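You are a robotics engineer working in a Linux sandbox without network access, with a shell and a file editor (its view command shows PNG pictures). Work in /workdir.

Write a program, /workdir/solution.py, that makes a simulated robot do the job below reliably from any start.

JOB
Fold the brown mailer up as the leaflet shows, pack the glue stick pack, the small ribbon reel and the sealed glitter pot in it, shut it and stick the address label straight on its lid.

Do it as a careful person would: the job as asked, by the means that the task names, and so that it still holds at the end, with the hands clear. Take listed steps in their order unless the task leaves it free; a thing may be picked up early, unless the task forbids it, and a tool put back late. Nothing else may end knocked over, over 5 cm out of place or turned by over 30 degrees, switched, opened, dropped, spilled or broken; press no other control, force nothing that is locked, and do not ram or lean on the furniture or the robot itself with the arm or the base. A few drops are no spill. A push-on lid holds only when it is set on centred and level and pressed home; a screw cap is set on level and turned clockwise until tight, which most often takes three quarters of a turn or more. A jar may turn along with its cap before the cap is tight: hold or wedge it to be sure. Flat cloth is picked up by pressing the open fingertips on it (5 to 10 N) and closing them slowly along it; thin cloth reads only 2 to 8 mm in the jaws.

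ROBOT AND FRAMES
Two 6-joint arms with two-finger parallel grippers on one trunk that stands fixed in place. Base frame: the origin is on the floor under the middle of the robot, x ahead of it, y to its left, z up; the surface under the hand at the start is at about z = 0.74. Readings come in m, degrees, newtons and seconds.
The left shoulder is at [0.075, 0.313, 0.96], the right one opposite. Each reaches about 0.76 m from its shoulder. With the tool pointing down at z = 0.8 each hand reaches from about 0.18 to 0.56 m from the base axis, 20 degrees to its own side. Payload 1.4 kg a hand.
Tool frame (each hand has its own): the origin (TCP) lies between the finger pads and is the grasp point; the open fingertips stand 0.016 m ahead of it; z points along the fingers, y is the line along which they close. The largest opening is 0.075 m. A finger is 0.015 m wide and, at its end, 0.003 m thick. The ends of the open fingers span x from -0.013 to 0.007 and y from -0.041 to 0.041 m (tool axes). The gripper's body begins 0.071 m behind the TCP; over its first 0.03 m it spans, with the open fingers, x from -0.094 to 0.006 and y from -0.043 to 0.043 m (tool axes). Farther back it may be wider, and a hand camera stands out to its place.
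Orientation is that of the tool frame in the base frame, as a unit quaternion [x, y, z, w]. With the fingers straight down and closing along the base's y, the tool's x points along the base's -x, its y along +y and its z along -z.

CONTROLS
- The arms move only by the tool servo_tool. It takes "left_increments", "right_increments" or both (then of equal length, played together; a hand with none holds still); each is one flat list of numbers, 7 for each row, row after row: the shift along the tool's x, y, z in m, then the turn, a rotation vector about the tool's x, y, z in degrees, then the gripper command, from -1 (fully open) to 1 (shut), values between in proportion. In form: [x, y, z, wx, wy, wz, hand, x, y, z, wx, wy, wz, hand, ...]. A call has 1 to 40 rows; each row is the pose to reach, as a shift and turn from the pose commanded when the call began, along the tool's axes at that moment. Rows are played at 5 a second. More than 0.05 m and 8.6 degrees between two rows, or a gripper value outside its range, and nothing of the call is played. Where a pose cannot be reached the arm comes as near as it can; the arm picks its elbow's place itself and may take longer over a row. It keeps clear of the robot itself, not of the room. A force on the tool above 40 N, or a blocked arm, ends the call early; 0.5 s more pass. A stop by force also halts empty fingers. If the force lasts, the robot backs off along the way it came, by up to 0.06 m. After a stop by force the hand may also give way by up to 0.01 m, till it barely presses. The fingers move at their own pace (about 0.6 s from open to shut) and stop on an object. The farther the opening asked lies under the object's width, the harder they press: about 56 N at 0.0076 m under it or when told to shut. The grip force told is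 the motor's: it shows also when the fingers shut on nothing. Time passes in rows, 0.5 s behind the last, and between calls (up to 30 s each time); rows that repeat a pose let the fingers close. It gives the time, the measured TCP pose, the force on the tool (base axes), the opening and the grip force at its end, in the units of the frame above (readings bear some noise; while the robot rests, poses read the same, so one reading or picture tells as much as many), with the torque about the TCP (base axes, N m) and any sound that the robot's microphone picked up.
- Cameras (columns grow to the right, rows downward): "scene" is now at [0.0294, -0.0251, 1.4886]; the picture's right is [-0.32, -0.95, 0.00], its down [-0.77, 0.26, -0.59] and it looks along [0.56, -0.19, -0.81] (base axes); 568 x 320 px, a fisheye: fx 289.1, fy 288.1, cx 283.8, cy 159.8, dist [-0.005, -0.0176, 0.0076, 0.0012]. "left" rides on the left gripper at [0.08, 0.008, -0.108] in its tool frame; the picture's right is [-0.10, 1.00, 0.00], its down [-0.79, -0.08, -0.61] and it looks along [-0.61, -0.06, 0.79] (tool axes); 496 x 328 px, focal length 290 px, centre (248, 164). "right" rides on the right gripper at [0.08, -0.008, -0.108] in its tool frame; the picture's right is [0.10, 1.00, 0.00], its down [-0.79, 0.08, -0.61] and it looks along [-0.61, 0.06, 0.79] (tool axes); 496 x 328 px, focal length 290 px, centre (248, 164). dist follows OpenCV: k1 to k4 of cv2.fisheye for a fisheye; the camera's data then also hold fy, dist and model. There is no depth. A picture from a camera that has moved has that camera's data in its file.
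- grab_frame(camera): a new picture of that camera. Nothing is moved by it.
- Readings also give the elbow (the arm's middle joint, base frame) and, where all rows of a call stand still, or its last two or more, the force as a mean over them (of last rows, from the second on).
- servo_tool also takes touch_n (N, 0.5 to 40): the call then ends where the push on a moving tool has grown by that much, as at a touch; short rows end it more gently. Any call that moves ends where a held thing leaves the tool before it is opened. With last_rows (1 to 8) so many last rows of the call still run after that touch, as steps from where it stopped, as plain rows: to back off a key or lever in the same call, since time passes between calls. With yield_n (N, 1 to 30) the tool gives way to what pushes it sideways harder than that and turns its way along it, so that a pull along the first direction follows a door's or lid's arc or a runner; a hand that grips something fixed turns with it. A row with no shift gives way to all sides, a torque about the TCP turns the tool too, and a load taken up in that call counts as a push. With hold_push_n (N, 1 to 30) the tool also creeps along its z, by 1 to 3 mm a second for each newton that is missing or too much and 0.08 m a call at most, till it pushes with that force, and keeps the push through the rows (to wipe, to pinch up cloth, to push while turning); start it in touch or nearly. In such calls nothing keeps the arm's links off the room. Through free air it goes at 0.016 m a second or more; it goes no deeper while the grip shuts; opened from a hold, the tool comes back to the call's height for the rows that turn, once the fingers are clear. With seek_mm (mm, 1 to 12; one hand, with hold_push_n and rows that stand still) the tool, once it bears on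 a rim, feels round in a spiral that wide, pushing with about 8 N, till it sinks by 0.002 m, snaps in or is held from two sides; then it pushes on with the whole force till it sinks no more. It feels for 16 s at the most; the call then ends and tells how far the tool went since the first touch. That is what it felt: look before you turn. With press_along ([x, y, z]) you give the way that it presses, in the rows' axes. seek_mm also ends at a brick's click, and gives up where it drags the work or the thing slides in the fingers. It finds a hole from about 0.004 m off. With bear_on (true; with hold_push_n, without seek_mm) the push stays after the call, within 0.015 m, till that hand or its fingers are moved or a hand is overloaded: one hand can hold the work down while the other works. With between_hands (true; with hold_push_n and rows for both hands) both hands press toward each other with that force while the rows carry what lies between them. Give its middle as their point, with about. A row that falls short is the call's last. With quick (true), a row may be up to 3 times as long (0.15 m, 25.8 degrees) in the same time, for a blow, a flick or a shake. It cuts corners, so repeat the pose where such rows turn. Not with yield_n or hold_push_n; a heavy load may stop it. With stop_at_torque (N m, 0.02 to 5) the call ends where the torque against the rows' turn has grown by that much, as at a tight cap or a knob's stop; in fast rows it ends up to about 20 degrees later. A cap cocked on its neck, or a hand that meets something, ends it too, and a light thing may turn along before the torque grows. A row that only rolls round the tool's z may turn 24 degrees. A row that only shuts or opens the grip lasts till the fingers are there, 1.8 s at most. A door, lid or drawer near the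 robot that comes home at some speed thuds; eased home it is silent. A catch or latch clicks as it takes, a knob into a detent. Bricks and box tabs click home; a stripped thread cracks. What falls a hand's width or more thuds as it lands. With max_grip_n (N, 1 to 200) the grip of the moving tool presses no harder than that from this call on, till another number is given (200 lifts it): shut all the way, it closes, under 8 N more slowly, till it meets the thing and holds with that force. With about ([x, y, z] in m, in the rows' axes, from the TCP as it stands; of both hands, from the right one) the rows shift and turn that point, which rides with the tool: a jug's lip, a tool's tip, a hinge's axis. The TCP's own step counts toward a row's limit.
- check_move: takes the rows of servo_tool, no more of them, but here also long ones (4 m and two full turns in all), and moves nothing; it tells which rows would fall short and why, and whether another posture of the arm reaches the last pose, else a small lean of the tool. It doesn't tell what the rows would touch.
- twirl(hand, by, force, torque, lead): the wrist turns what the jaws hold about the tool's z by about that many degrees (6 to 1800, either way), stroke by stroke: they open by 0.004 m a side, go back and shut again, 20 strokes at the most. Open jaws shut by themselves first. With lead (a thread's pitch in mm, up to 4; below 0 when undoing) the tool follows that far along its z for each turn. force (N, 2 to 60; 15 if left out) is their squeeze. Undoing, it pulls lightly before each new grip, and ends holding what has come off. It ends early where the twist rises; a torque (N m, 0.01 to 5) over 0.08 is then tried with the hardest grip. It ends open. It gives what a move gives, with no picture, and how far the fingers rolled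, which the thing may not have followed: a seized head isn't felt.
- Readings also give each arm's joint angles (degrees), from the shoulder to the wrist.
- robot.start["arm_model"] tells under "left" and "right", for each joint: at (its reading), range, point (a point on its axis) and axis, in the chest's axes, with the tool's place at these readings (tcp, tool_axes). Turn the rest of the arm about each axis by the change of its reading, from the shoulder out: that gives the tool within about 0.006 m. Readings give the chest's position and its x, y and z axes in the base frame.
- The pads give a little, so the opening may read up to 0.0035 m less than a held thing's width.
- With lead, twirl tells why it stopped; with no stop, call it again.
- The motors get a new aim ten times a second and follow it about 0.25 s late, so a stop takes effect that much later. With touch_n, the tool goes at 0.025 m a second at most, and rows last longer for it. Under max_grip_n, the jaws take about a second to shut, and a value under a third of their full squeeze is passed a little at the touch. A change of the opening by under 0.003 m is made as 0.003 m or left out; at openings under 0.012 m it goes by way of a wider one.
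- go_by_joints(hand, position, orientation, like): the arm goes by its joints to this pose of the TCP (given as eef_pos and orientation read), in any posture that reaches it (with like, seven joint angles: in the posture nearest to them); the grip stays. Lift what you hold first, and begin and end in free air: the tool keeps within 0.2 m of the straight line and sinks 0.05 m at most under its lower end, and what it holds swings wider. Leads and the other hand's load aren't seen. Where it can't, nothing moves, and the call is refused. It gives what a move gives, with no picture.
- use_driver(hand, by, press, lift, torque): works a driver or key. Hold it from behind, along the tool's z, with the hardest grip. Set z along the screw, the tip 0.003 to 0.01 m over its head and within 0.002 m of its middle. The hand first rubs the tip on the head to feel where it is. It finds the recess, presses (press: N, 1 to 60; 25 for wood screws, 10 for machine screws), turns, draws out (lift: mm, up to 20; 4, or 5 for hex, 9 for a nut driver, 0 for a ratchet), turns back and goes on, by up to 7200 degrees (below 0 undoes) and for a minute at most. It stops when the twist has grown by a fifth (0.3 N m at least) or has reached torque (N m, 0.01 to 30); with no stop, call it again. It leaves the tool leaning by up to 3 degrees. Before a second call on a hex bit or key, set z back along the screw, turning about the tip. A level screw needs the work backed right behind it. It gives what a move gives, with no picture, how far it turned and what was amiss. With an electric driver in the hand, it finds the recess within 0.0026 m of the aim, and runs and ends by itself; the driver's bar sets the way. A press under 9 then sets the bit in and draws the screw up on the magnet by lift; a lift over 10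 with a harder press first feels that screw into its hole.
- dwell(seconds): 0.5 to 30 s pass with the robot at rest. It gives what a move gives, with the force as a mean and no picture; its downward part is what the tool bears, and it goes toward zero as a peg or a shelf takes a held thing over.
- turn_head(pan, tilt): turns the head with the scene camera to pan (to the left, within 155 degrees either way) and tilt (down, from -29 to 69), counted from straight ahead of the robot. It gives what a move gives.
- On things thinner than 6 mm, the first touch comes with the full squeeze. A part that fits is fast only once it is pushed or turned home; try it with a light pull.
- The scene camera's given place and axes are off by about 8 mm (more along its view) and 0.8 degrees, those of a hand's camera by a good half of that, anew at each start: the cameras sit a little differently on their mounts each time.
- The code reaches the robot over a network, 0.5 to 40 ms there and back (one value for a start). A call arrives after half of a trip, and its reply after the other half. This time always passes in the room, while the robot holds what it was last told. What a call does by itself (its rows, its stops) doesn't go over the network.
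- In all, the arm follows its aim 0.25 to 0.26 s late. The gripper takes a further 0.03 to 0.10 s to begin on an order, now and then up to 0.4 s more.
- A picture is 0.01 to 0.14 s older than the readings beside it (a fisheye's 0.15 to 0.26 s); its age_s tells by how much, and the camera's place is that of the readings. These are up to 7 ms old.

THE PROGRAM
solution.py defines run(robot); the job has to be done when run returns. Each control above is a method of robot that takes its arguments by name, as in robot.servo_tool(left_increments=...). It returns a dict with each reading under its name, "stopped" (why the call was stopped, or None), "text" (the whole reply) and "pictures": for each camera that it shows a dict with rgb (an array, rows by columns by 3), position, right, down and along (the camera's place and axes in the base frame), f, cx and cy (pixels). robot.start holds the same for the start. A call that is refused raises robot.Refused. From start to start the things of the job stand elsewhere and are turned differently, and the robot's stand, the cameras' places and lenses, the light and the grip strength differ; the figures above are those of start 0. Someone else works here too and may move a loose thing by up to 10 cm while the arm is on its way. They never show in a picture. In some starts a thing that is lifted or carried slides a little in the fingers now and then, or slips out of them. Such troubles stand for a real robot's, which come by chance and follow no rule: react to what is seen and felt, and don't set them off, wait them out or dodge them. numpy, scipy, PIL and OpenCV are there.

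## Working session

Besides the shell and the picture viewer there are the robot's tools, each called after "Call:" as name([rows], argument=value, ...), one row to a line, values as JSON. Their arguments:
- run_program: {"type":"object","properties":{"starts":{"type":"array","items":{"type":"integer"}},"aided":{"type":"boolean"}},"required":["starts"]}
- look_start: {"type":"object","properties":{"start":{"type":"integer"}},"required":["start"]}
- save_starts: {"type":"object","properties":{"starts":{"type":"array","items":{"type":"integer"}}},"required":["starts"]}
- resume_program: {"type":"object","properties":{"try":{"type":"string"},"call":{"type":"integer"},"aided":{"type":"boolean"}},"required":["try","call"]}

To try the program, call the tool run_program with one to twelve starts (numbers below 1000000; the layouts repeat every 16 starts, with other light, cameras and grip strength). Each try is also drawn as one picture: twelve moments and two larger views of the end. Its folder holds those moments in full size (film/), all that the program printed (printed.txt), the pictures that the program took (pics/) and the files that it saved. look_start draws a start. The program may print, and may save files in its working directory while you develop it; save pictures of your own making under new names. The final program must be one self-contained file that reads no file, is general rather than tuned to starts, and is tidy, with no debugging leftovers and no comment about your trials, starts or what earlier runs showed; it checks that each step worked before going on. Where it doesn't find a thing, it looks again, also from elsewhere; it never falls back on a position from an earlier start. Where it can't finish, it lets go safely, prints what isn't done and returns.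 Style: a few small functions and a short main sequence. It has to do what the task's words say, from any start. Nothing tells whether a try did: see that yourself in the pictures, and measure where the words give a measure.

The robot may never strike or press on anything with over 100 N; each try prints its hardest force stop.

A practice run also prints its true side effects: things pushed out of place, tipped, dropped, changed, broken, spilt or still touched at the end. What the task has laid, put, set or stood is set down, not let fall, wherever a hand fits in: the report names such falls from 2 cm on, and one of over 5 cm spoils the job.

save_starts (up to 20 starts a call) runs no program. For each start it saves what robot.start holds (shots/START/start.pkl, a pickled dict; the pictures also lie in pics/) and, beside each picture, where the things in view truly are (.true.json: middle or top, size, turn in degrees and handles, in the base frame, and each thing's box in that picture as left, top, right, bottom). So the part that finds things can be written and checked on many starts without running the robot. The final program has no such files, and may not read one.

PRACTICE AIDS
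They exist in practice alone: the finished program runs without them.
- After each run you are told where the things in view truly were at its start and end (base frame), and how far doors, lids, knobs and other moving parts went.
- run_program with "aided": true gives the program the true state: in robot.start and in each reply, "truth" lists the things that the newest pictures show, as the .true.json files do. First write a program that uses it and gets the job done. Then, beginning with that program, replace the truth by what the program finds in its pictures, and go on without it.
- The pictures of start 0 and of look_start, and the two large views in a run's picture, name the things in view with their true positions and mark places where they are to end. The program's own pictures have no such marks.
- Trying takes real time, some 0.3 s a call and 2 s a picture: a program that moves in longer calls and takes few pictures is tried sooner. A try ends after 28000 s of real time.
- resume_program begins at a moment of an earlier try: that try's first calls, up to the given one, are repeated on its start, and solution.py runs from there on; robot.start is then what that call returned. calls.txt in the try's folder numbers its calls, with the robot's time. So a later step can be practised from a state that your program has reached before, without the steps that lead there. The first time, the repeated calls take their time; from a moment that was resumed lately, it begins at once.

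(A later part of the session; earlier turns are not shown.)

```bash
cd /workdir && cat dev/debug.py lg.sh sm.sh mk.sh
```

```text
# ================================================================ DEBUG (not part of the final program)
import pickle, time, traceback, os, glob, builtins
np.set_printoptions(precision=1, suppress=True, linewidth=200)
_log = open('log.txt', 'w', buffering=1)
def log(*a, **k): builtins.print(*a, file=_log, **k)
def fmt(v): return '(' + ' '.join(f'{x:.0f}' for x in v) + ')'
def short(n): return n.replace('brown mailer ', '').replace(' wall', '').replace('lid wing', 'wing').replace('tuck ', '')
def tiny(n): return n.replace('right ', 'R').replace('left ', 'L').replace(' ear', 'E')
class Proxy:
    def __init__(s, robot): s.r = robot; s.start = robot.start; s.Refused = robot.Refused; s.calls = 0; s.T = {}; s.seen = []; s.note(robot.start); s.t0 = time.time(); s.time = 0
    def note(s, r):
        if r.get('truth'): s.seen = [short(t['name']) for t in r['truth']]
        for t in r.get('truth') or []: s.T[short(t['name'])] = t
        s.time = r.get('time_s', 0)
    def __getattr__(s, name):
        def call(**kw):
            s.calls += 1; r = getattr(s.r, name)(**kw); s.note(r)
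            extra = [l for l in r.get('text', '').split('\n') if l and not l.startswith(('left_', 'right_', 'time_s', 'chest', 'head', 'left joints', 'right joints', 'stops so far'))]
            if extra and name != 'grab_frame': log('   >>', ' | '.join(extra)[:300])
            return r
        return call
    shown = {}
    def changed(s):
        o = [n for n in sorted(s.T) if 'now' in s.T[n] and abs(s.T[n]['now'] - s.shown.get(n, 0)) > 0.9]
        s.shown.update({n: s.T[n]['now'] for n in o})
        return ' '.join(f"{tiny(n)}={s.T[n]['now']:.0f}" for n in o)
    def angles(s):
        m = s.T.get('brown mailer')
        if not m: return ''
        return f"{fmt(1000 * np.array(m['centre']))} {m['yaw']:.0f} t{m['tilt']} " + s.changed()
_move, _view, _take, _wait = Rig.move, Rig.view, Estimate.take_in, Rig.wait
_shots = []
def _dbg_move(rig, paths, *a, **k):
    who = [f.name for f in traceback.extract_stack()[:-1] if not f.name.startswith(('_', '<'))][-1]
    try: _move(rig, paths, *a, **k)
    except Trouble as t:
        log('   !!', t, {h: [round(rig.command(h, w)[1]) for w in ws] for h, ws in paths.items()}); raise
    finally:
        m = rig.mailer(); o = f'{rig.robot.calls} {who}:'
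        for h, ws in paths.items():
            tip = rig.pose(h)[0]
            o += f" {h[0]}{fmt(m.axes.T @ (tip - m.origin) * 1000)} e{fmt(m.axes.T @ (tip - ws[-1].tip) * 1000)} F{fmt(m.axes.T @ rig.reply[h + '_contact_force'])} w{rig.width(h) * 1000:.0f}" + (f"/{rig.reply[h + '_finger_force']:.0f}N" if rig.reply[h + '_finger_force'] > 1 and rig.width(h) > 0.0008 else '')
        if who != 'park': log(o, '|', rig.robot.angles())
_grip = Rig.grip
def _dbg_grip(rig, hand, opening, **k):
    w = _grip(rig, hand, opening, **k); m = rig.mailer()
    log(f"{rig.robot.calls} grip {hand[0]}{fmt(m.axes.T @ (rig.pose(hand)[0] - m.origin) * 1000)} F{fmt(m.axes.T @ rig.reply[hand + '_contact_force'])} w{w * 1000:.1f}/{rig.reply[hand + '_finger_force']:.0f}N |", rig.robot.angles()); return w
Rig.grip = _dbg_grip
def _dbg_wait(rig, s):
    _wait(rig, s)
    if s > 0.6: log(rig.robot.calls, 'wait', s, '|', rig.robot.angles())
def _dbg_view(rig, camera):
    t = dict(rig.robot.T); v = _view(rig, camera); global _rig; _rig = rig
    pickle.dump(dict(name=camera, picture=v.picture, poses=v.poses, openings=v.openings, state=rig.known.state.copy(), covariance=rig.known.covariance.copy(), truth=dict(rig.robot.T), seen=rig.robot.seen), open(f'view{rig.robot.calls:04d}.pkl', 'wb'))
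    return v
def _dbg_take(known, view):
    before = known.state.copy(); ok = _take(known, view); f = support(known.state, view); o = ''
    if view.name in SIDE:
        rel = lambda st: Place(st[POSE]).axes.T @ (as_it_is(view.name, st[ARM[view.name]], *view.poses[view.name])[0] - Place(st[POSE]).origin) * 1000
        o = f'dtip{fmt(rel(known.state) - rel(before))}'
    log(f'{_rig.robot.calls}   look {view.name} {"ok" if ok else "FAIL"} n{len(f)} {f.mean() if len(f) else 0:.2f} {o} {fmt(known.pose * [1000, 1000, 1])}', ' '.join(f'{tiny(c)}={known.angle(c):.0f}~{known.spread(c):.0f}' for c in CREASES if abs(known.angle(c)) > 2.5), '|', _rig.robot.angles())
    return ok
Rig.move, Rig.view, Estimate.take_in, Rig.wait = _dbg_move, _dbg_view, _dbg_take, _dbg_wait
def mark(rig, name):
    pickle.dump(dict(calls=rig.robot.calls, T=rig.robot.T, state=rig.known.state, covariance=rig.known.covariance, rig={k: v for k, v in vars(rig).items() if k not in ('robot', 'reply', 'known', 'room')}, room=vars(rig.room) if getattr(rig, 'room', None) else None), open(f'mark_{name}.pkl', 'wb'))
    log(f'== {name}: call {rig.robot.calls}, t={rig.robot.time:.0f} s, real {time.time() - rig.robot.t0:.0f} s')
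def begin(robot, run=None, name=None):
    rig = Rig(Proxy(robot))
    if run:
        d = pickle.load(open(glob.glob(f'/workdir/runs/{run}*/mark_{name}.pkl')[0], 'rb'))
        if d.get('room'): rig.room = Room.__new__(Room); vars(rig.room).update(d['room'])
        vars(rig).update(d['rig']); rig.known.state, rig.known.covariance, rig.robot.calls = d['state'], d['covariance'], d['calls']; rig.robot.T = {**d['T'], **rig.robot.T}
    return rig
def run(robot):
    try: test(robot)
    except Exception: log(traceback.format_exc()[-900:])
def cheat(rig):
    for c in CREASES:
        t = rig.robot.T.get(c) or rig.robot.T.get(c.replace(' top', ' top'))
        if t and 'now' in t: rig.known.expect(c, t['now'], 1.5)
TRUE = {'glue stick pack': 'glue stick pack', 'ribbon reel': 'small ribbon reel', 'glitter pot': 'sealed glitter pot', 'label': 'address label'}
_spot = Rig.spot
def _dbg_spot(rig, camera, thing, *a, **k):
    s = _spot(rig, camera, thing, *a, **k); t = rig.robot.T.get(TRUE[thing.name])
    log(f'{rig.robot.calls}   spot {camera} {thing.name}:', s and f'{fmt(s.centre * 1000)} y{s.yaw:.1f} f{s.fit:.2f}', t and f"| {fmt(np.array(t['centre']) * 1000)} y{t['yaw']:.0f} t{t['tilt']}"); return s
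Rig.spot = _dbg_spot
def items(rig):
    m = rig.robot.T.get('brown mailer')
    if m:
        p = Place([*m['centre'][:2], m['yaw']])
        log('   items', ' '.join(f"{k.split()[-1]}{fmt(p.axes.T @ (t['centre'] - p.origin) * 1000)} y{wrap(t['yaw'] - m['yaw']):.0f} t{t['tilt']}" for k in TRUE.values() for t in [rig.robot.T.get(k)] if t))

CHEAT = True
_survey = survey
def survey(rig, creases):
    before = {c: rig.known.angle(c) for c in creases}; t0 = time.process_time()
    _survey(rig, creases); T = rig.robot.T
    log(f'{rig.robot.calls} SURVEY', ' '.join(f"{tiny(c)} {before[c]:.0f}>{rig.known.angle(c):.0f}/{T.get(c, {}).get('now', np.nan):.0f}" for c in creases), f'cpu{time.process_time() - t0:.1f}')
    pickle.dump(dict(creases=list(creases), before=before), open(f'survey{rig.robot.calls:04d}.pkl', 'wb'))
    if CHEAT:
        for c in CREASES:
            if 'now' in T.get(c, {}) and abs(T[c]['now'] - rig.known.angle(c)) > 8 and c in creases: log('   CHEAT', c); rig.known.expect(c, T[c]['now'], 2)
_retreat = retreat
def retreat(rig):
    import sys
    log('   TROUBLE', sys._getframe(1).f_locals.get('trouble')); _retreat(rig)
def go(robot, run=None, first=0, last=99):
    rig = begin(robot, run, f's{first}') if run else begin(robot)
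    if not run: get_ready(rig); log('edge', rig.room.edge); mark(rig, 's0')
    for k, step in list(enumerate(JOB))[first:last]:
        log('--', k, step.name); carry_out(rig, step); mark(rig, f's{k + 1}')
        if 'pack' in step.name or 'label' in step.name: items(rig)
    log('ALL DONE')
#!/bin/bash
d=$(ls -d /workdir/runs/${1}* | tail -1); echo $d; cat $d/log.txt | sed -E "s/ 74[01]\) / /; s/ t0 / /" | cut -c1-${2:-150}
#!/bin/bash
# summary of a multi-start run
for d in $(ls -d /workdir/runs/${1}_* | sort -V); do echo "## $(basename $d) $(grep '^==' $d/log.txt | tail -1)"; grep -E "TROUBLE|!!|^[A-Za-z<].*(Error|Trouble|Slip)|ALL DONE" $d/log.txt | cut -c1-${2:-110}; done
#!/bin/bash
cd /workdir; cat src/[1-8]*.py dev/debug.py "$@" > solution.py; python3 -c "import ast;ast.parse(open('solution.py').read())"
```

```bash
cd /workdir && cat src/40_vision.py src/45_things.py
```

```text
# ---------------------------------------------------------------- fitting the model to pictures

ARM = {'left': slice(0, 11), 'right': slice(11, 22)}
MOUNT = {'left': slice(22, 28), 'right': slice(28, 34), 'scene': slice(34, 40)}
JITTER, POSE, ANGLES = slice(40, 46), slice(46, 49), slice(49, 49 + len(CREASES))
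ARM_SPREAD = [.01, .006, .004, .7, .7, 1, 1, 1, 3, 2, 2]
ARM_DRIFT = [.0005] * 3 + [0, 0, .05, .05, .05, .15, .15, .15]
MOUNT_SPREAD = {'left': [.003] * 3 + [.4] * 3, 'right': [.003] * 3 + [.4] * 3, 'scene': [.006] * 3 + [.6] * 3}
JITTER_SPREAD = {'left': [.001] * 3 + [.25] * 3, 'right': [.001] * 3 + [.25] * 3, 'scene': [.0003] * 3 + [.03] * 3}

View = namedtuple('View', 'name picture poses openings brown light')


def make_view(name, picture, poses, openings):
    rgb = cv2.GaussianBlur(np.float32(picture['rgb']), (0, 0), 0.6)
    return View(name, picture, poses, openings, rgb[..., 0] - rgb[..., 2], rgb.mean(2))


def true_camera(state, view):
    """The camera's true place and axes, and how each entry of the state moves it."""
    place, axes = camera_of(view.picture)
    twists = np.zeros((len(state), 6))
    if view.name in SIDE:
        tip, R = view.poses[view.name]
        true_tip, true_R, twists[ARM[view.name]] = as_it_is(view.name, state[ARM[view.name]], tip, R)
        place, axes = true_tip + true_R @ R.T @ (place - tip), true_R @ R.T @ axes
    twists[MOUNT[view.name]] = twists[JITTER] = np.vstack([shifts(axes.T), turns(axes.T, place)])
    error = state[MOUNT[view.name]] + state[JITTER]
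    return (place + axes @ error[:3], axes @ spin(error[3:])), twists


def behind_arms(state, view, eye, points):
    """Which points an arm hides from the eye."""
    balls = np.vstack([arm_balls(hand, *as_it_is(hand, state[ARM[hand]], *view.poses[hand])[:2], view.openings[hand])
                       for hand in SIDE])
    balls = balls[np.linalg.norm(balls[:, :3] - eye, axis=1) > 0.08]
    rays, centres = points - eye, balls[:, :3] - eye
    along = np.clip(unit(rays) @ centres.T, 0, np.linalg.norm(rays, axis=1)[:, None])
    misses = (centres ** 2).sum(1) + along ** 2 - 2 * along * (unit(rays) @ centres.T)
    return (misses < (balls[:, 3] + 0.003) ** 2).any(1)


Edges = namedtuple('Edges', 'index pixels steps shade J')


def visible_edges(state, view, chosen=slice(None)):
    """The rim points that should show as edges, with their pixels, a pixel's step outward and their Jacobian.

    Where more card lies beyond an edge, its shade tells whether that should be lighter (1) or darker (-1).
    """
    camera, camera_twists = true_camera(state, view)
    eye, index = camera[0], np.arange(len(RIM_PANEL))[chosen]
    R, t, twists = fold(state[POSE], state[ANGLES])
    faces = R[:, :, 2] * np.sign(((eye - t) * R[:, :, 2]).sum(1) - HALF_CARD)[:, None]
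    panel = RIM_PANEL[index]
    out, face = np.einsum('nij,nj->ni', R[panel], RIM_OUT[index]), faces[panel]
    points = np.einsum('nij,nj->ni', R[panel], RIM_POINT[index]) + t[panel] + HALF_CARD * face
    rays, pixel = unit(points - eye), np.linalg.norm(points - eye, axis=1)[:, None] / view.picture['f']
    normal = unit(np.cross(np.cross(face, out), rays))
    normal *= np.sign((normal * out).sum(1))[:, None]
    step = normal * pixel
    shows = (first_hit(R, t, eye, points - 2 * step - 0.0005 * out) == panel) & ((points - eye) @ camera[1][:, 2] > 0.04)
    beyond = first_hit(R, t, eye, points + 2 * step + 0.002 * normal)
    shade = np.where(beyond < 0, 0, np.fix(2.5 * (faces[beyond, 2].clip(0) - face[:, 2].clip(0))).clip(-1, 1))
    shows &= ((beyond < 0) | (shade != 0)) & ~behind_arms(state, view, eye, points)
    points = points - 2 * HALF_CARD * face * (RIM_CUT[index] & (shade > 0) & ((face * normal).sum(1) < 0))[:, None]
    wrench = np.hstack([normal, np.cross(points, normal)]) / pixel
    J = -wrench @ camera_twists.T
    J[:, POSE.start:] = wrench @ twists.T * np.hstack([np.ones((len(index), 3)), RIM_CARRIED[index]])
    pixels = project(view.picture, camera, points)
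    shows &= ((pixels > 3) & (pixels < np.array(view.brown.shape[::-1]) - 4)).all(1)
    steps = project(view.picture, camera, points + step) - pixels
    return Edges(*(column[shows] for column in (index, pixels, steps, shade, J)))


def edge_offsets(view, edges, reach):
    """How many pixels farther out than expected the edges lie; nan where none is within reach."""
    offsets = np.arange(-np.ceil(np.max(reach, initial=1)) - 1, np.ceil(np.max(reach, initial=1)) + 1.1, 0.5)
    spots = edges.pixels[:, None] + offsets[:, None] * edges.steps[:, None]
    inner = edges.shade[:, None] != 0
    profile = np.where(inner, -0.5 * edges.shade[:, None] * sample(view.light, spots), sample(view.brown, spots))
    fall, offsets = np.nan_to_num(profile[:, :-3] - profile[:, 3:]), offsets[:-3] + 0.75
    least = np.where(inner, 0.06, 0.15) * (np.abs(profile[:, :-3]) + 15)
    peak = (fall[:, 1:-1] >= fall[:, :-2]) & (fall[:, 1:-1] >= fall[:, 2:]) & (fall > least)[:, 1:-1]
    worth = peak * fall[:, 1:-1] * (1 - (offsets[1:-1] / np.reshape(reach, (-1, 1)) / 1.2) ** 2)
    best, rows = worth.argmax(1) + 1, np.arange(len(spots))
    a, b, c = (fall[rows, best + k] for k in (-1, 0, 1))
    return np.where(worth.max(1) > 0, offsets[best] + 0.25 * (a - c) / (a - 2 * b + c - 1e-6), np.nan)


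def support(state, view, chosen=slice(None)):
    """For each rim point that should show, how well it lies on an edge (0 to 1)."""
    return np.nan_to_num(np.exp(-(edge_offsets(view, visible_edges(state, view, chosen), 3) / 1.5) ** 2))


def refine(mean, covariance, view, state, narrowings=(1, .7, .5, .35, .2, .1, .05, 0)):
    """One picture's update of a Kalman filter, iterated from this state."""
    prior, spread = np.linalg.inv(covariance), covariance
    for narrowing in narrowings:
        edges = visible_edges(state, view)
        reach = np.clip(2.5 * narrowing * np.sqrt((edges.J @ covariance * edges.J).sum(1)), 3, 40)
        offsets = edge_offsets(view, edges, reach)
        J, reach, offsets = (a[np.isfinite(offsets)] for a in (edges.J, reach, offsets))
        change = 0 * state
        for _ in range(4):
            weights = 0.4 / (1 + ((offsets - J @ change) * 3 / reach) ** 2) ** 2 * 3 / reach
            spread = np.linalg.inv(prior + J.T * weights @ J)
            change = spread @ (J.T @ (weights * offsets) - prior @ (state - mean))
        state = state + change
    return state, (spread + spread.T) / 2


def scan_crease(state, view, crease, span):
    """The state with this crease at the angle, within the span, that fits the picture best."""
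    k, trials = CREASES.index(crease), []
    for change in np.arange(-span, span + 1, 3.):
        trial = state.copy()
        trial[ANGLES.start + k] += change
        fits = support(trial, view, RIM_CARRIED[:, k])
        trials.append(((fits - 0.2).sum() - (change / span) ** 2, trial))
    return max(trials, key=lambda trial: trial[0])[1]


def search_pose(state, view, yaws):
    """The state with the mailer at the place and the yaw where its outline matches the picture best."""
    camera, cell, half = true_camera(state, view)[0], 0.004, 80
    xs, ys = np.arange(-0.12, 0.95, cell), np.arange(-0.7, 0.7, cell)
    table = np.stack(np.broadcast_arrays(xs[:, None], ys, TABLE), -1)
    brown = np.nan_to_num(sample(view.brown / (view.light + 20), project(view.picture, camera, table)))
    brown = np.float32(np.clip(brown - np.median(brown[100:200, 100:250]).clip(max=0.05), 0, 0.2))
    trials = []
    for yaw in yaws:
        R, t, _ = fold([*state[POSE][:2], yaw], state[ANGLES])
        shape = np.zeros((2 * half + 1,) * 2, np.uint8)
        for panel, Q, shift in zip(PANELS.values(), R, t):
            rays = panel.outline @ Q.T + shift - camera[0]
            flat = camera[0][:2] + rays[:, :2] * (TABLE - camera[0][2]) / rays[:, 2:] - state[POSE][:2]
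            cv2.fillPoly(shape, [np.int32(np.round(flat[:, ::-1] / cell + half))], 1)
        inside, around = shape - cv2.erode(shape, np.ones((7, 7))), cv2.dilate(shape, np.ones((7, 7))) - shape
        match = cv2.matchTemplate(brown, np.float32(inside / inside.sum() - around / around.sum()), cv2.TM_CCORR)
        i, j = np.unravel_index(match.argmax(), match.shape)
        trials.append((match[i, j], xs[i + half], ys[j + half], yaw))
    state = state.copy()
    state[POSE] = max(trials)[1:]
    return state


def fingertip_pixels(light, expected):
    """Where the dark fingertips end near the expected pixels; nan if that isn't clear."""
    found = []
    for x, y in np.int32(expected):
        window = cv2.resize(light[y - 26:y + 34, x - 30:x + 30], None, fx=4, fy=4)
        labels = cv2.connectedComponents(np.uint8(window < (np.percentile(window[-30:], 15) + np.median(window[:24])) / 2))[1]
        ys, xs = np.nonzero(labels == np.bincount(labels[-1], minlength=2)[1:].argmax() + 1)
        top = ys.min(initial=len(labels))
        found.append([xs[ys < top + 6].mean() / 4 + x - 30.4, top / 4 + y - 26.5] if 0 < top < 210 else [np.nan] * 2)
    return np.array(found)


class Estimate:
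    """All that is known of the arms' errors, the cameras' mounts and the mailer."""

    def __init__(self):
        spread = np.r_[ARM_SPREAD, ARM_SPREAD, *MOUNT_SPREAD.values(), np.ones(9), [0.5] * len(CREASES)]
        self.state, self.covariance = np.zeros(len(spread)), np.diag(spread ** 2)

    @property
    def pose(self):
        return self.state[POSE].copy()

    def angle(self, crease):
        return self.state[ANGLES][CREASES.index(crease)]

    def spread(self, crease):
        return np.sqrt(self.covariance.diagonal()[ANGLES][CREASES.index(crease)])

    def doubt(self, entries, spread):
        self.covariance[entries, entries] += np.diag(np.square(spread))

    def reset(self, entries, values, spread):
        self.state[entries] = values
        self.covariance[entries, :] = self.covariance[:, entries] = 0
        self.doubt(entries, spread)

    def expect(self, crease, angle, spread=10):
        k = ANGLES.start + CREASES.index(crease)
        self.reset(slice(k, k + 1), angle, [spread])

    def take_in(self, view):
        """Fit the model to a picture. Tells whether it fitted; if not, the estimate stays as it was."""
        self.reset(JITTER, 0, JITTER_SPREAD[view.name])
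        if view.name in SIDE:
            self.doubt(ARM[view.name], ARM_DRIFT)
        state, covariance = refine(self.state, self.covariance, view, self.state)
        doubtful = [crease for crease in CREASES if self.spread(crease) > 5]
        for crease in doubtful:
            state = scan_crease(state, view, crease, 3 * round(self.spread(crease)))
        if doubtful:
            state, covariance = refine(self.state, self.covariance, view, state, (.1, .05, 0, 0))
        fits = support(state, view)
        if len(fits) < 20 or fits.mean() < 0.5:
            return False
        self.state, self.covariance = state, covariance
        return True

    def measure(self, views, creases):
        """Set these creases, one after the other, to the angles at which their panels fit the pictures best."""
        states = []
        for view in views:
            self.reset(JITTER, 0, JITTER_SPREAD[view.name])
            states.append(refine(self.state, self.covariance, view, self.state)[0])
        order, angles = [CREASES.index(crease) for crease in creases], np.arange(-60, 115, 3.)
        for n, k in enumerate(order):
            chosen, scores = RIM_CARRIED[:, k] & ~RIM_CARRIED[:, [j for j in order[n + 1:] if carries(CREASES[k], CREASES[j])]].any(1), []
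            for angle in angles:
                for state in states:
                    state[ANGLES.start + k] = angle
                scores.append(sum((support(state, view, chosen) - 0.3).sum() for state, view in zip(states, views)))
            best = angles[np.argmax(scores - 3 * np.tanh(np.abs(angles - self.angle(CREASES[k])) / 30))]
            self.expect(CREASES[k], best, 3)
            for state in states:
                state[ANGLES.start + k] = best

    def take_in_fingertips(self, views):
        """Tie a hand's camera to its fingertips, from pictures with one opening and changing backgrounds."""
        view = views[-1]
        camera, twists = true_camera(self.state, view)
        tip, R, _ = as_it_is(view.name, self.state[ARM[view.name]], *view.poses[view.name])
        points = np.array([tip + R @ [0.005, s * (view.openings[view.name] / 2 + 0.0015), 0] for s in (-1, 1)])
        expected = project(view.picture, camera, points)
        missed = (fingertip_pixels(np.percentile([v.light for v in views], 75, axis=0), expected) - expected).ravel()
        J = np.zeros((4, len(self.state)))
        for k in range(len(self.state))[MOUNT[view.name]]:
            moved = points - 1e-3 * (twists[k, :3] + np.cross(twists[k, 3:], points))
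            J[:, k] = 1e3 * (project(view.picture, camera, moved) - expected).ravel()
        J, missed = J[np.isfinite(missed)], missed[np.isfinite(missed)]
        gain = self.covariance @ J.T @ np.linalg.inv(J @ self.covariance @ J.T + np.eye(len(J)))
        self.state, self.covariance = self.state + gain @ missed, self.covariance - gain @ J @ self.covariance


# ---------------------------------------------------------------- finding the items and the label

# The tint tells the thing's own colour by the logarithms of red to green and of green to blue; the share is
# how much of the thing shows it at least, the rest being white. The spread is that of its height and its turns.
Thing = namedtuple('Thing', 'name corners tint share spread')
Sight = namedtuple('Sight', 'centre yaw fit')


def block(*size):
    return np.array([(x, y, z) for x in (-1, 1) for y in (-1, 1) for z in (-1, 1)]) * size / 2


def drum(diameter, height):
    return np.array([(cosd(a), sind(a), z) for a in range(0, 360, 12) for z in (-1, 1)]) * [diameter, diameter, height] / 2


PACK = Thing('glue stick pack', block(0.028, 0.104, 0.018), lambda warm, yellow: (warm < -0.3) & (yellow < 0.35), 0.6, (0.004, 20, 4, 40))
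REEL = Thing('ribbon reel', drum(0.053, 0.022), lambda warm, yellow: warm > 0.48, 0, (0.004, 1, 15, 15))
POT = Thing('glitter pot', drum(0.039, 0.025), lambda warm, yellow: (warm < 0) & (yellow > 0.35), 0.08, (0.004, 1, 15, 15))
LABEL = Thing('label', block(0.05, 0.075, 0), lambda warm, yellow: warm == np.inf, 0, (0.002, 20, 2, 2))


def white_masks(red, blue):
    """Guesses at what is white: all above some brightness, or the small pale patches that edges enclose."""
    for drop in np.arange(0.08, 1.3, 0.06):
        yield blue > blue.max() - drop
    slope = np.linalg.norm(np.gradient(cv2.GaussianBlur(np.dstack([red, blue]), (0, 0), 0.8), axis=(0, 1)), axis=(0, 3))
    pale = (red - blue < 0.35) & (blue > np.percentile(blue, 90) - 0.6)
    for least in 0.02, 0.03, 0.045, 0.07:
        _, patches, stats, _ = cv2.connectedComponentsWithStats(np.uint8(slope < least), connectivity=4)
        small = (stats[:, cv2.CC_STAT_AREA] > 80) & (stats[:, cv2.CC_STAT_AREA] < 5000)
        yield cv2.dilate(np.uint8(small[patches] & pale & (slope < least)), np.ones((5, 5))) > 0


def outlines(view, camera, thing, near, reach):
    """The convex outlines of blobs in the thing's colours, as they would lie on a level plane round a point."""
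    corner, kernel = near[:2] - reach, np.ones((9, 9))
    cells = np.stack(np.meshgrid(*[np.arange(0, 2 * reach, 0.001)] * 2), -1) + corner
    pixels = np.float32(project(view.picture, camera, np.dstack([cells, np.full(cells.shape[:2], near[2])])))
    red, green, blue = cv2.split(np.log(cv2.remap(np.float32(view.picture['rgb']), pixels, None, cv2.INTER_LINEAR) + 8))
    tinted = cv2.morphologyEx(np.uint8(thing.tint(red - green, green - blue)), cv2.MORPH_OPEN, np.ones((3, 3)))
    for white in white_masks(red, blue) if thing.share < 0.5 else [False]:
        mask = cv2.morphologyEx(cv2.morphologyEx(tinted | white, cv2.MORPH_CLOSE, kernel), cv2.MORPH_OPEN, kernel)
        for blob in cv2.findContours(mask, cv2.RETR_LIST, cv2.CHAIN_APPROX_SIMPLE)[0]:
            (x, y, w, h), hull, area = cv2.boundingRect(blob), cv2.convexHull(blob), -cv2.contourArea(blob, True)
            if area > 0.75 * cv2.contourArea(hull) and tinted[y:y + h, x:x + w].sum() >= thing.share * area:
                yield np.float32(hull[:, 0] / 1000 + corner)


def shadow(points, eye, height):
    """The convex outline that these points cover, seen from the eye, on a plane at this height."""
    flat = eye[:2] + (points - eye)[:, :2] * (height - eye[2]) / (points - eye)[:, 2:]
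    return flat[cv2.convexHull(np.float32(flat), returnPoints=False)[:, 0]]


def beyond(hull, points):
    out = unit(np.roll(hull, -1, 0) - hull) @ [[0, -1], [1, 0]]
    return (points @ out.T - (hull * out).sum(1)).max(1)


def fit_outline(thing, outline, eye, height, tilt):
    """The pose in which the thing would show this outline, and how well it does (0 to 1)."""
    middle, size, angle = cv2.minAreaRect(outline)
    start, ring = np.r_[middle, height, (angle + 90 * (size[0] > size[1])) % 180 - 180, tilt, 0], np.vstack([outline, outline[:1]])
    run = np.r_[0, np.cumsum(np.linalg.norm(np.diff(ring, axis=0), axis=1))]
    points, spread = between(np.linspace(0, run[-1], 48), run, ring).T, np.r_[0.02, 0.02, thing.spread]

    def hull(change):
        pose = start + change * spread
        return shadow(pose[:3] + Rotation.from_euler('ZXY', pose[3:], degrees=True).apply(thing.corners), eye, height)

    best = least_squares(lambda change: np.r_[np.arcsinh(beyond(hull(change), points) / 0.002), change], np.zeros(6), max_nfev=20)
    areas = [cv2.contourArea(np.float32(shape)) for shape in (outline, hull(best.x))]
    pose = start + best.x * spread
    return Sight(pose[:3], pose[3], min(areas) / max(areas) - best.cost / 60)


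def sight(state, view, thing, near, reach, tilt=0):
    """Where the picture shows the thing, within reach of a point and at about its height; None if nowhere."""
    camera, (width, length, _) = true_camera(state, view)[0], np.ptp(thing.corners, axis=0)
    sights = [fit_outline(thing, outline, camera[0], near[2], tilt) for outline in outlines(view, camera, thing, near, reach)
              if 0.55 < cv2.contourArea(outline) / width / length < 2.5 and 0.8 < max(cv2.minAreaRect(outline)[1]) / length < 2.2]
    return max((seen for seen in sights if seen.fit > 0.5), key=lambda seen: seen.fit, default=None)
```

```bash
cd /workdir && cat src/85_pack.py src/88_label.py; ./sm.sh 093 120
```

```text
# ---------------------------------------------------------------- packing

BOARD = 0.012
BEDS = {PACK.name: (0.0, 0.029), REEL.name: (-0.024, -0.001), POT.name: (0.037, -0.003)}


def search(rig, thing, near, reach):
    """Look for a thing with the scene camera, turned this way and that."""
    for pan, tilt in (0, 62), (25 * np.sign(near[1]), 60), (45 * np.sign(near[1]), 50):
        rig.turn_head(pan, tilt)
        seen = rig.spot('scene', thing, near, reach)
        if seen:
            return seen
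    raise Trouble(f'the {thing.name} is not to be seen')


def hovering(thing, way):
    """The way from which the hand's camera sees a thing, clear of the fingers, that is to be taken in this way."""
    return Way(way.tip + way.R @ [0.8 * thing.corners.max() - 0.03, 0, -0.09], way.R, OPEN)


def grasp_of(rig, thing, seen):
    """The way to take an item, and the lean of the tool in it."""
    on_board = seen.centre[2] > TABLE + thing.corners[:, 2].max() + 0.004
    home = np.degrees(np.arctan2(*(shoulder('left') - seen.centre)[1::-1]))
    if thing is PACK:
        tools = [(seen.yaw + turn, lean, tilt, abs(lean - 15) / 3 + abs(tilt) / 2) for turn in (-90, 90) for lean in (0, 15, 30) for tilt in (-15, 0, 15)]
    else:
        tools = [(home + turn, lean, 0, abs(lean - 22) / 2 + abs(turn) / 15) for turn in range(-100, 101, 20) for lean in (12, 22, 32)]
    choices = []
    for heading, lean, tilt, cost in tools:
        R = leaning(heading, lean, tilt)
        tip = np.r_[seen.centre[:2] + (0.007 * R[:, 2] + 0.004 * R[:, 0])[:2], TABLE + 0.004 + BOARD * on_board]
        way = Way(tip, R, min(OPEN, np.ptp(thing.corners[:, 0]) + 0.03), step=0.012)
        choices.append((rig.ease('left', [way, hovering(thing, way)]) - cost, way, lean))
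    return max(choices, key=lambda choice: choice[0])[1:]


def watch(rig, hand, thing, seen, viewpoint):
    """Look at a thing with a hand's camera till two pictures show it in the same place."""
    height = seen.centre[2]
    for _ in range(5):
        rig.arrive({hand: [viewpoint(seen)]})
        before, seen = seen, rig.spot(hand, thing, [*seen.centre[:2], height], 0.17)
        if not seen:
            raise Trouble(f'the {thing.name} is no longer there')
        if np.linalg.norm((seen.centre - before.centre)[:2]) < 0.004 and (len(thing.corners) > 8 or abs(sind(seen.yaw - before.yaw)) < 0.1):
            break
    return seen


def pick(rig, thing):
    """Take an item with the left hand. Tells the tool's lean."""
    park(rig, 'left', wide=True)
    seen = search(rig, thing, [0.45, 0.25, TABLE + 0.022], 0.36)
    way, lean = grasp_of(rig, thing, watch(rig, 'left', thing, seen, lambda seen: hovering(thing, grasp_of(rig, thing, seen)[0])))
    rig.move({'left': [backed(way, 0.04)._replace(step=0.03), way]})
    if not 0.015 < rig.grip('left', 0, max_grip_n=20) < 0.065:
        rig.grip('left', OPEN)
        raise Trouble(f'the {thing.name} was missed')
    rig.arrive({'left': [Way(way.tip + 0.02 * Z, way.R, step=0.015), Way(way.tip + 0.075 * Z, way.R)]})
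    return lean


def lay_in(rig, thing, lean):
    """Bring the held item in over the front wall and set it down in its place, clear of those that lie there."""
    mailer, (u, v) = rig.mailer(), BEDS[thing.name]
    R = leaning(rig.known.pose[2] + 180, lean, -18) if thing is PACK else leaning(rig.known.pose[2] + 270, lean)
    way = lambda u, v, w, step, opening=0., newtons=0: Way(mailer.at(u, v, w), R, opening, -newtons * Z, step)
    rig.arrive({'left': [way(u / 2, -0.08, 0.08, 0.03), way(u / 2, -0.002, 0.072, 0.02)]})
    if rig.width('left') < 0.01:
        raise Slip(f'the {thing.name} slipped out')
    for short in 0.013, 0.021:
        rig.move({'left': [way(u / 2, -0.002, 0.038, 0.012), way(u, v - short, 0.034, 0.012), way(u, v - short, 0.014, 0.005)]})
        if rig.pose('left')[0][2] < TABLE + 0.022:
            break
    rig.move({'left': [way(u, v, 0.016, 0.005), way(u, v, 0.004, 0.005, 0, 0.5)]})
    opening = rig.width('left') + 0.008
    rig.grip('left', opening, max_grip_n=200)
    rig.arrive({'left': [way(u, v - 0.003, 0.034, 0.012, opening), way(u / 2, -0.01, 0.07, 0.02, opening), way(u / 2, -0.08, 0.09, 0.04, opening)]})


# ---------------------------------------------------------------- the label

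FEEDER_TOP, LID_TOP = 0.075, 0.0555
LABEL_U = 0.02    # the leaflet shows the label this far to the right of the lid's middle
BITE = 0.014      # how far the label's free end goes between the jaws
DIP = 40          # the slope at which the label is brought onto the lid


def pincer(place, dip, swing):
    """A tool that closes from above and below, points along v, is swung to the left and then dipped."""
    return spin(-dip * place.u) @ spin(swing * Z) @ frame(place.v, -place.u)


def label_way(mailer, height, swing, shift=(0, 0)):
    """The way that holds the label's near end at this height over the lid, with its far end over or on its place."""
    free = 0.075 - BITE
    v = 0.038 - np.sqrt(free ** 2 - min(height, free * sind(DIP)) ** 2)
    return Way(mailer.at(LABEL_U + 0.004 + shift[0], v + shift[1], LID_TOP + height), pincer(mailer, DIP, swing), step=0.005)


def label_grasp(rig, seen):
    """The way to take the label by its free end, and the tool's swing, with which the lid is in reach too."""
    label, choices = Place([*seen.centre[:2], seen.yaw]), []
    for swing in 24, 31, 38:
        low = label_way(rig.mailer(), 0.005, swing)
        for dip in 25, 35, 45:
            way = Way(label.at(0.004, BITE - 0.0375, FEEDER_TOP - 0.001), pincer(label, dip, swing), 0.03, step=0.012)
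            ease = rig.ease('right', [way, backed(way, 0.05), raised(way, 0.05), low])
            choices.append((ease - dip / 5 - abs(swing - 31) / 5, way, swing))
    return max(choices, key=lambda choice: choice[0])[1:]


def peel_label(rig):
    """Take the label off its feeder. Tells the tool's swing."""
    park(rig, 'right', wide=True)
    seen = search(rig, LABEL, [0.45, -0.35, TABLE + FEEDER_TOP], 0.3)

    def viewpoint(seen):
        label = Place([*seen.centre[:2], seen.yaw])
        ways = [Way(label.at(0, -0.05, FEEDER_TOP + 0.05), label.tool(lean, -40, 270), OPEN) for lean in (0, 15, -15, 30)]
        return max(ways, key=lambda way: rig.ease('right', [way]))

    way, swing = label_grasp(rig, watch(rig, 'right', LABEL, seen, viewpoint)._replace(yaw=seen.yaw))
    rig.arrive({'right': [backed(way, 0.045)._replace(step=0.04), way]})
    rig.grip('right', 0)
    rig.arrive({'right': [Way(way.tip + height * Z, way.R, step=0.008) for height in (0.02, 0.05)]})
    return swing


def line_up_label(rig, swing):
    """Hold the label over the lid and correct its place by the other hand's camera. Tells the swing and the shift."""
    shift = np.zeros(2)
    above = Way(rig.mailer().at(-0.02, -0.015, 0.18), rig.mailer().tool(-25, -15, 150))
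    rig.arrive({'left': [above]})
    rig.glance('left')
    mailer = rig.mailer()
    for _ in range(4):
        way = label_way(mailer, 0.055, swing, shift)._replace(step=0.03)
        rig.arrive({'right': [way]})
        due = rig.pose('right')[0] + (0.0375 - BITE) * (cosd(DIP) * mailer.v - sind(DIP) * Z) - 0.004 * mailer.u
        seen = rig.spot('left', LABEL, due, 0.08, -DIP)
        if not seen:
            raise Trouble('the label is not in the hand')
        missed, turn = (due - seen.centre) @ mailer.axes[:, :2] - shift, wrap(2 * (rig.known.pose[2] - seen.yaw)) / 2
        swing, shift = swing + turn, shift + missed + [(0.0375 - BITE) * sind(turn), 0]
        if abs(turn) < 2 and np.abs(missed).max() < 0.003:
            break
    return swing, shift


def lay_label(rig, swing, shift):
    """Lay the label down from its far end, hold that with the other hand, and draw the fingers out."""
    mailer = rig.mailer()
    ways = [label_way(mailer, height, swing, shift) for height in (0.04, 0.03, 0.02, 0.012, 0.007)]
    rig.move({'right': ways})
    hold = touching(mailer.at(LABEL_U, 0.02, LID_TOP), mailer.tool(-30, 0, 270))
    come_down(rig, {'left': hold})
    press(rig, 'left', hold, 6)
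    loose = ways[-1]._replace(tip=ways[-1].tip + 0.007 * spin(-DIP * mailer.u) @ Z, opening=0.014)
    out = loose._replace(tip=loose.tip + 0.022 * mailer.u - 0.014 * mailer.v + 0.003 * Z)
    rig.arrive({'right': [loose, out, out._replace(tip=out.tip + 0.04 * mailer.u + 0.005 * Z, step=0.012)]})
    let_go(rig, {'left': hold}, 0.02)
    park(rig, 'right')


def rub_label(rig):
    """Press the label on all over."""
    mailer = rig.mailer()
    for v, u in (0.026, 0.012), (0.026, -0.012), (0, -0.012), (0, 0.012), (-0.026, 0.012), (-0.026, -0.012):
        dab = touching(mailer.at(LABEL_U + u, v, LID_TOP), mailer.tool(-20, -10, 270))
        rig.move({'left': [raised(dab, 0.012), dab._replace(step=0.004), dab._replace(force=-7 * Z), dab._replace(force=-7 * Z), raised(dab, 0.012)]})
## 093_start0 == s7: call 156, t=0 s, real 827 s
   !! a move ended early: stopped in row 1 (right hand): the held thing left the tool; the commanded pose is now the mea
   TROUBLE a move ended early: stopped in row 1 (right hand): the held thing left the tool; the commanded pose is now th
<run_path>.Trouble: the mailer is not to be seen
## 093_start1 == s6: call 152, t=0 s, real 775 s
   !! a pose is out of reach {'left': [6, -2]}
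   TROUBLE a pose is out of reach
   !! a move ended early: stopped in row 19 (left hand): the arm was blocked (hand on something outside); the commanded 
   TROUBLE a move ended early: stopped in row 19 (left hand): the arm was blocked (hand on something outside); the comma
   !! a pose is out of reach {'left': [51, 57, 64, 57, 39, -3]}
   TROUBLE a pose is out of reach
   !! a pose is out of reach {'left': [51, 57, 64, 57, 39, -3]}
<run_path>.Trouble: a pose is out of reach
## 093_start2 == s1: call 72, t=0 s, real 310 s
   TROUBLE the back did not stay bent
   !! a pose is out of reach {'right': [0, 20, 29]}
   TROUBLE a pose is out of reach
   !! a pose is out of reach {'right': [0, 20, 29]}
<run_path>.Trouble: a pose is out of reach
## 093_start3 == s0: call 27, t=0 s, real 91 s
   !! a pose is out of reach {'right': [6, -9]}
   TROUBLE a pose is out of reach
   !! a move ended early: stopped in row 23 (right hand): the force on the tool passed its limit at 40 N (the readings a
<run_path>.Trouble: a move ended early: stopped in row 23 (right hand): the force on the tool passed its limit at 40 N (
## 093_start4 == s6: call 164, t=0 s, real 897 s
   !! a pose is out of reach {'right': [6, -8]}
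   TROUBLE a pose is out of reach
   !! a move ended early: out of reach {'right': [26, 24]}
   TROUBLE a move ended early: out of reach
   !! a move ended early: out of reach {'right': [26, 19]}
<run_path>.Trouble: a move ended early: out of reach
## 093_start5 == s0: call 27, t=0 s, real 87 s
   !! a pose is out of reach {'right': [6, -8]}
   TROUBLE a pose is out of reach
<run_path>.Trouble: the mailer is not to be seen
## 093_start6 == s7: call 146, t=0 s, real 781 s
   !! a move ended early: stopped in row 1 (left hand): the force on the tool passed its limit at 40 N (the readings are
   TROUBLE a move ended early: stopped in row 1 (left hand): the force on the tool passed its limit at 40 N (the reading
<run_path>.Trouble: the mailer is not to be seen
## 093_start7 == s14: call 335, t=0 s, real 1595 s
   !! a pose is out of reach {'right': [14, -2]}
   TROUBLE a pose is out of reach
   TROUBLE the ribbon reel is no longer there
<run_path>.Trouble: the ribbon reel is no longer there
## 093_start8 == s6: call 140, t=0 s, real 737 s
   !! a move ended early: out of reach {'right': [28, 25]}
   TROUBLE a move ended early: out of reach
   !! a move ended early: out of reach {'right': [27, 20]}
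<run_path>.Trouble: a move ended early: out of reach
## 093_start9 == s3: call 103, t=0 s, real 474 s
   TROUBLE the back did not stay bent
   !! a move ended early: stopped in row 32 (left hand): the arm was blocked (arm near the robot's body); the commanded 
   TROUBLE a move ended early: stopped in row 32 (left hand): the arm was blocked (arm near the robot's body); the comma
   !! a move ended early: stopped in row 26 (left hand): the arm was blocked (arm near the robot's body); the commanded 
<run_path>.Trouble: a move ended early: stopped in row 26 (left hand): the arm was blocked (arm near the robot's body); 
## 093_start10 == s7: call 142, t=0 s, real 769 s
   !! a move ended early: stopped in row 2 (right hand): the held thing left the tool; the commanded pose is now the mea
   !! a move ended early: stopped in row 14 (left hand): the arm was blocked; the commanded pose is now the measured one
   TROUBLE a move ended early: stopped in row 14 (left hand): the arm was blocked; the commanded pose is now the measure
<run_path>.Trouble: the mailer is not to be seen
## 093_start11 == s0: call 27, t=0 s, real 89 s
   !! a pose is out of reach {'right': [16, -2]}
   TROUBLE a pose is out of reach
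   !! a pose is out of reach {'right': [6, -8]}
<run_path>.Trouble: a pose is out of reach
```

```bash
cd /workdir && ./lg.sh 093_start3 170 | tail -32; ./lg.sh 093_start5 170 | tail -22
```

```text
62 turn_flat_blank: l(-151 24 -3) e(-1 -1 -3) F(2 2 0) w0 | (515 -124 742) -53 
63 arrive: l(-152 25 90) e(-2 0 -0) F(4 3 0) w0 | (515 -125 742) -53 
64 arrive: l(-329 -90 252) e(3 -1 2) F(1 1 2) w0 | (515 -125 742) -53 
65   look scene ok n238 0.94  (510 -123 307)  | (515 -125 742) -53 
66 arrive: r(-199 -61 13) e(-2 -1 1) F(1 -1 1) w0 | (515 -125 742) -53 
67 turn_flat_blank: r(-204 -26 1) e(1 1 1) F(-0 -2 1) w0 | (522 -119 742) -57 
68 arrive: r(-204 -28 90) e(1 -1 -0) F(0 0 -0) w0 | (522 -119 742) -57 
69 arrive: r(18 -318 251) e(-3 -2 1) F(-1 2 -1) w0 | (522 -119 742) -57 
70   look scene ok n239 0.95  (516 -117 302)  | (522 -119 742) -57 
71 arrive: r(122 135 14) e(-2 3 -0) F(-2 -6 1) w0 | (522 -119 742) -57 
72 turn_flat_blank: r(107 146 3) e(11 -6 1) F(1 -5 4) w0 | (523 -115 742) -55 
73 arrive: r(101 149 87) e(6 -2 -5) F(2 6 -2) w0 | (523 -113 742) -54 
74 arrive: r(50 -323 253) e(0 -1 3) F(1 1 1) w0 | (523 -113 742) -54 
75   look scene ok n238 0.94  (517 -111 306)  | (523 -113 742) -54 
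   >> stopped in row 23 (right hand): the force on the tool passed its limit at 40 N (the readings are from after the stop); the commanded pose is now the measured one
   !! a move ended early: stopped in row 23 (right hand): the force on the tool passed its limit at 40 N (the readings are from after the stop); the commanded pose is now
76 arrive: r(144 -76 19) e(1 -1 7) F(0 2 0) w0 | (523 -113 742) -54 
: [raised(way, height), raised(way, 0.012)] for hand, way in ways.items()})
    ~~~~~~~~~~^^^^^^^^^^^^^^^^^^^^^^^^^^^^^^^^^^^^^^^^^^^^^^^^^^^^^^^^^^^^^^^^^^^^^^^^^^^^^^^^^
  File "solution.py", line 698, in arrive
    self.move(paths)
    ~~~~~~~~~^^^^^^^
  File "solution.py", line 1789, in _dbg_move
    try: _move(rig, paths, *a, **k)
         ~~~~~^^^^^^^^^^^^^^^^^^^^^
  File "solution.py", line 675, in move
    self.play({hand: rows[hand][first:first + 41] for hand in paths}, options)
    ~~~~~~~~~^^^^^^^^^^^^^^^^^^^^^^^^^^^^^^^^^^^^^^^^^^^^^^^^^^^^^^^^^^^^^^^^^
  File "solution.py", line 694, in play
    raise (Slip if 'left the tool' in why else Trouble)(f'a move ended early: {why}')
<run_path>.Trouble: a move ended early: stopped in row 23 (right hand): the force on the tool passed its limit at 40 N (the readings are from after the stop); the command

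                     ~~^^^^^^^
  File "solution.py", line 1865, in go
    log('--', k, step.name); carry_out(rig, step); mark(rig, f's{k + 1}')
                             ~~~~~~~~~^^^^^^^^^^^
  File "solution.py", line 1752, in carry_out
    raise trouble
  File "solution.py", line 1743, in carry_out
    survey(rig, step.goals)
    ~~~~~~^^^^^^^^^^^^^^^^^
  File "solution.py", line 1851, in survey
    _survey(rig, creases); T = rig.robot.T
    ~~~~~~~^^^^^^^^^^^^^^
  File "solution.py", line 849, in survey
    locate(rig)
    ~~~~~~^^^^^
  File "solution.py", line 837, in locate
    find_mailer(rig, rig.known.pose[2] + np.arange(-60, 61, 5))
    ~~~~~~~~~~~^^^^^^^^^^^^^^^^^^^^^^^^^^^^^^^^^^^^^^^^^^^^^^^^
  File "solution.py", line 828, in find_mailer
    raise Trouble('the mailer is not to be seen')
<run_path>.Trouble: the mailer is not to be seen
```

```bash
cd /workdir && grep -h SURVEY runs/093_start*/log.txt | cut -c1-140 | awk '{$1="";print}' | sort | uniq | head -120; grep -c CHEAT runs/093_start*/log.txt
```

```text
 SURVEY Louter 23>20/20 cpu0.9
 SURVEY Louter 90>90/90 Linner 90>84/90 cpu1.1
 SURVEY Router -0>-0/-0 cpu0.8
 SURVEY Router 23>20/20 cpu0.7
 SURVEY Router 23>20/20 cpu0.8
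 SURVEY Router 23>20/20 cpu0.9
 SURVEY Router 90>87/89 Rinner 90>81/90 cpu1.2
 SURVEY back -0>-0/-0 front -0>0/0 cpu1.0
 SURVEY back -0>-0/0 front -0>-0/0 cpu0.9
 SURVEY back -0>-0/0 front -0>-60/-0 cpu1.2
 SURVEY back -0>-1/-0 front -0>-16/-0 cpu1.2
 SURVEY back -0>-1/-0 front 0>-1/0 cpu1.2
 SURVEY back -0>-2/0 front -0>-2/0 cpu1.2
 SURVEY back 29>29/29 cpu0.9
 SURVEY back 30>-0/0 front 23>-0/0 cpu0.9
 SURVEY back 30>25/25 front 23>19/21 cpu1.4
 SURVEY back 30>25/26 front 23>19/20 cpu1.3
 SURVEY back 30>25/26 front 23>20/20 cpu1.3
 SURVEY back 30>26/26 front 23>17/18 cpu1.6
 SURVEY back 30>26/26 front 23>19/20 cpu1.3
 SURVEY back 30>26/26 front 23>20/22 cpu0.9
 SURVEY back 30>27/27 front 23>16/18 cpu1.4
 SURVEY back 30>27/27 front 23>20/21 cpu1.4
 SURVEY back 30>29/29 front 23>18/19 cpu1.4
 SURVEY back 30>5/6 front 23>-0/0 cpu0.9
 SURVEY back 5>5/6 front -0>-0/0 cpu0.9
 SURVEY back 72>78/83 front 86>82/83 LbackE 89>84/87 LfrontE 89>82/84 cpu2.0
 SURVEY back 74>80/80 front 84>80/82 LbackE 89>91/91 LfrontE 89>76/81 cpu2.1
 SURVEY back 74>80/80 front 85>80/82 LbackE 89>92/92 LfrontE 89>84/86 cpu1.8
 SURVEY back 74>81/82 front 85>80/82 LbackE 89>91/90 LfrontE 89>85/88 cpu2.2
 SURVEY back 75>81/81 front 85>81/83 LbackE 89>95/94 LfrontE 89>84/85 cpu2.0
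 SURVEY back 76>72/77 front 88>86/87 cpu1.4
 SURVEY back 76>74/73 front 88>84/86 cpu1.4
 SURVEY back 76>74/75 front 19>21/21 cpu1.4
 SURVEY back 76>74/75 front 88>85/86 cpu1.3
 SURVEY back 76>74/75 front 88>85/86 cpu1.4
 SURVEY back 76>75/75 front 88>85/86 cpu1.5
 SURVEY back 76>76/75 front 88>85/87 cpu1.6
 SURVEY back 76>78/80 front 88>87/89 cpu1.3
 SURVEY back 76>81/82 front 85>81/83 LbackE 89>91/92 LfrontE 89>85/85 cpu2.1
 SURVEY back 78>79/84 front 82>82/83 RbackE 89>93/90 RfrontE 89>84/86 cpu2.1
 SURVEY back 78>82/85 front 87>83/85 LbackE 89>88/90 LfrontE 89>83/84 cpu2.0
 SURVEY back 79>81/82 front 80>80/82 RbackE 89>88/88 RfrontE 89>88/88 cpu2.0
 SURVEY back 80>79/80 front 80>80/82 RbackE -20>-18/-16 RfrontE -10>-9/-11 cpu1.9
 SURVEY back 80>80/81 front 80>80/81 RbackE 89>88/88 RfrontE 89>82/82 cpu1.9
 SURVEY back 81>80/80 front 81>81/83 RbackE 89>84/84 RfrontE 89>83/84 cpu2.1
 SURVEY back 81>82/82 front 80>82/83 RbackE 89>91/91 RfrontE 89>84/83 cpu2.2
 SURVEY back 81>82/83 front 81>80/82 RbackE 89>90/90 RfrontE 89>87/86 cpu2.0
 SURVEY back 82>83/86 front 83>83/85 RbackE 89>91/91 RfrontE 89>87/87 cpu1.9
 SURVEY back 86>87/87 cpu1.0
 SURVEY back 88>86/85 cpu1.0
 SURVEY back 88>86/86 cpu0.9
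 SURVEY back 88>86/87 cpu0.9
 SURVEY back 88>87/87 cpu1.0
 SURVEY back 88>88/88 cpu0.9
 SURVEY back 88>88/88 cpu1.0
 SURVEY back 88>88/89 cpu1.0
 SURVEY back 88>89/91 cpu0.9
 SURVEY back 88>91/95 cpu0.9
 SURVEY back 89>83/88 cpu0.9
 SURVEY back 91>90/93 cpu0.8
 SURVEY cpu0.3
 SURVEY lid -0>30/0 Lwing 90>-9/93 cpu1.2
 SURVEY lid -36>-37/-37 flap 57>51/56 cpu1.1
 SURVEY lid 1>-0/-2 Rwing 90>88/89 cpu1.3
runs/093_start0/log.txt:0
runs/093_start1/log.txt:0
runs/093_start10/log.txt:0
runs/093_start11/log.txt:1
runs/093_start2/log.txt:0
runs/093_start3/log.txt:0
runs/093_start4/log.txt:0
runs/093_start5/log.txt:0
runs/093_start6/log.txt:0
runs/093_start7/log.txt:4
runs/093_start8/log.txt:0
runs/093_start9/log.txt:0
```

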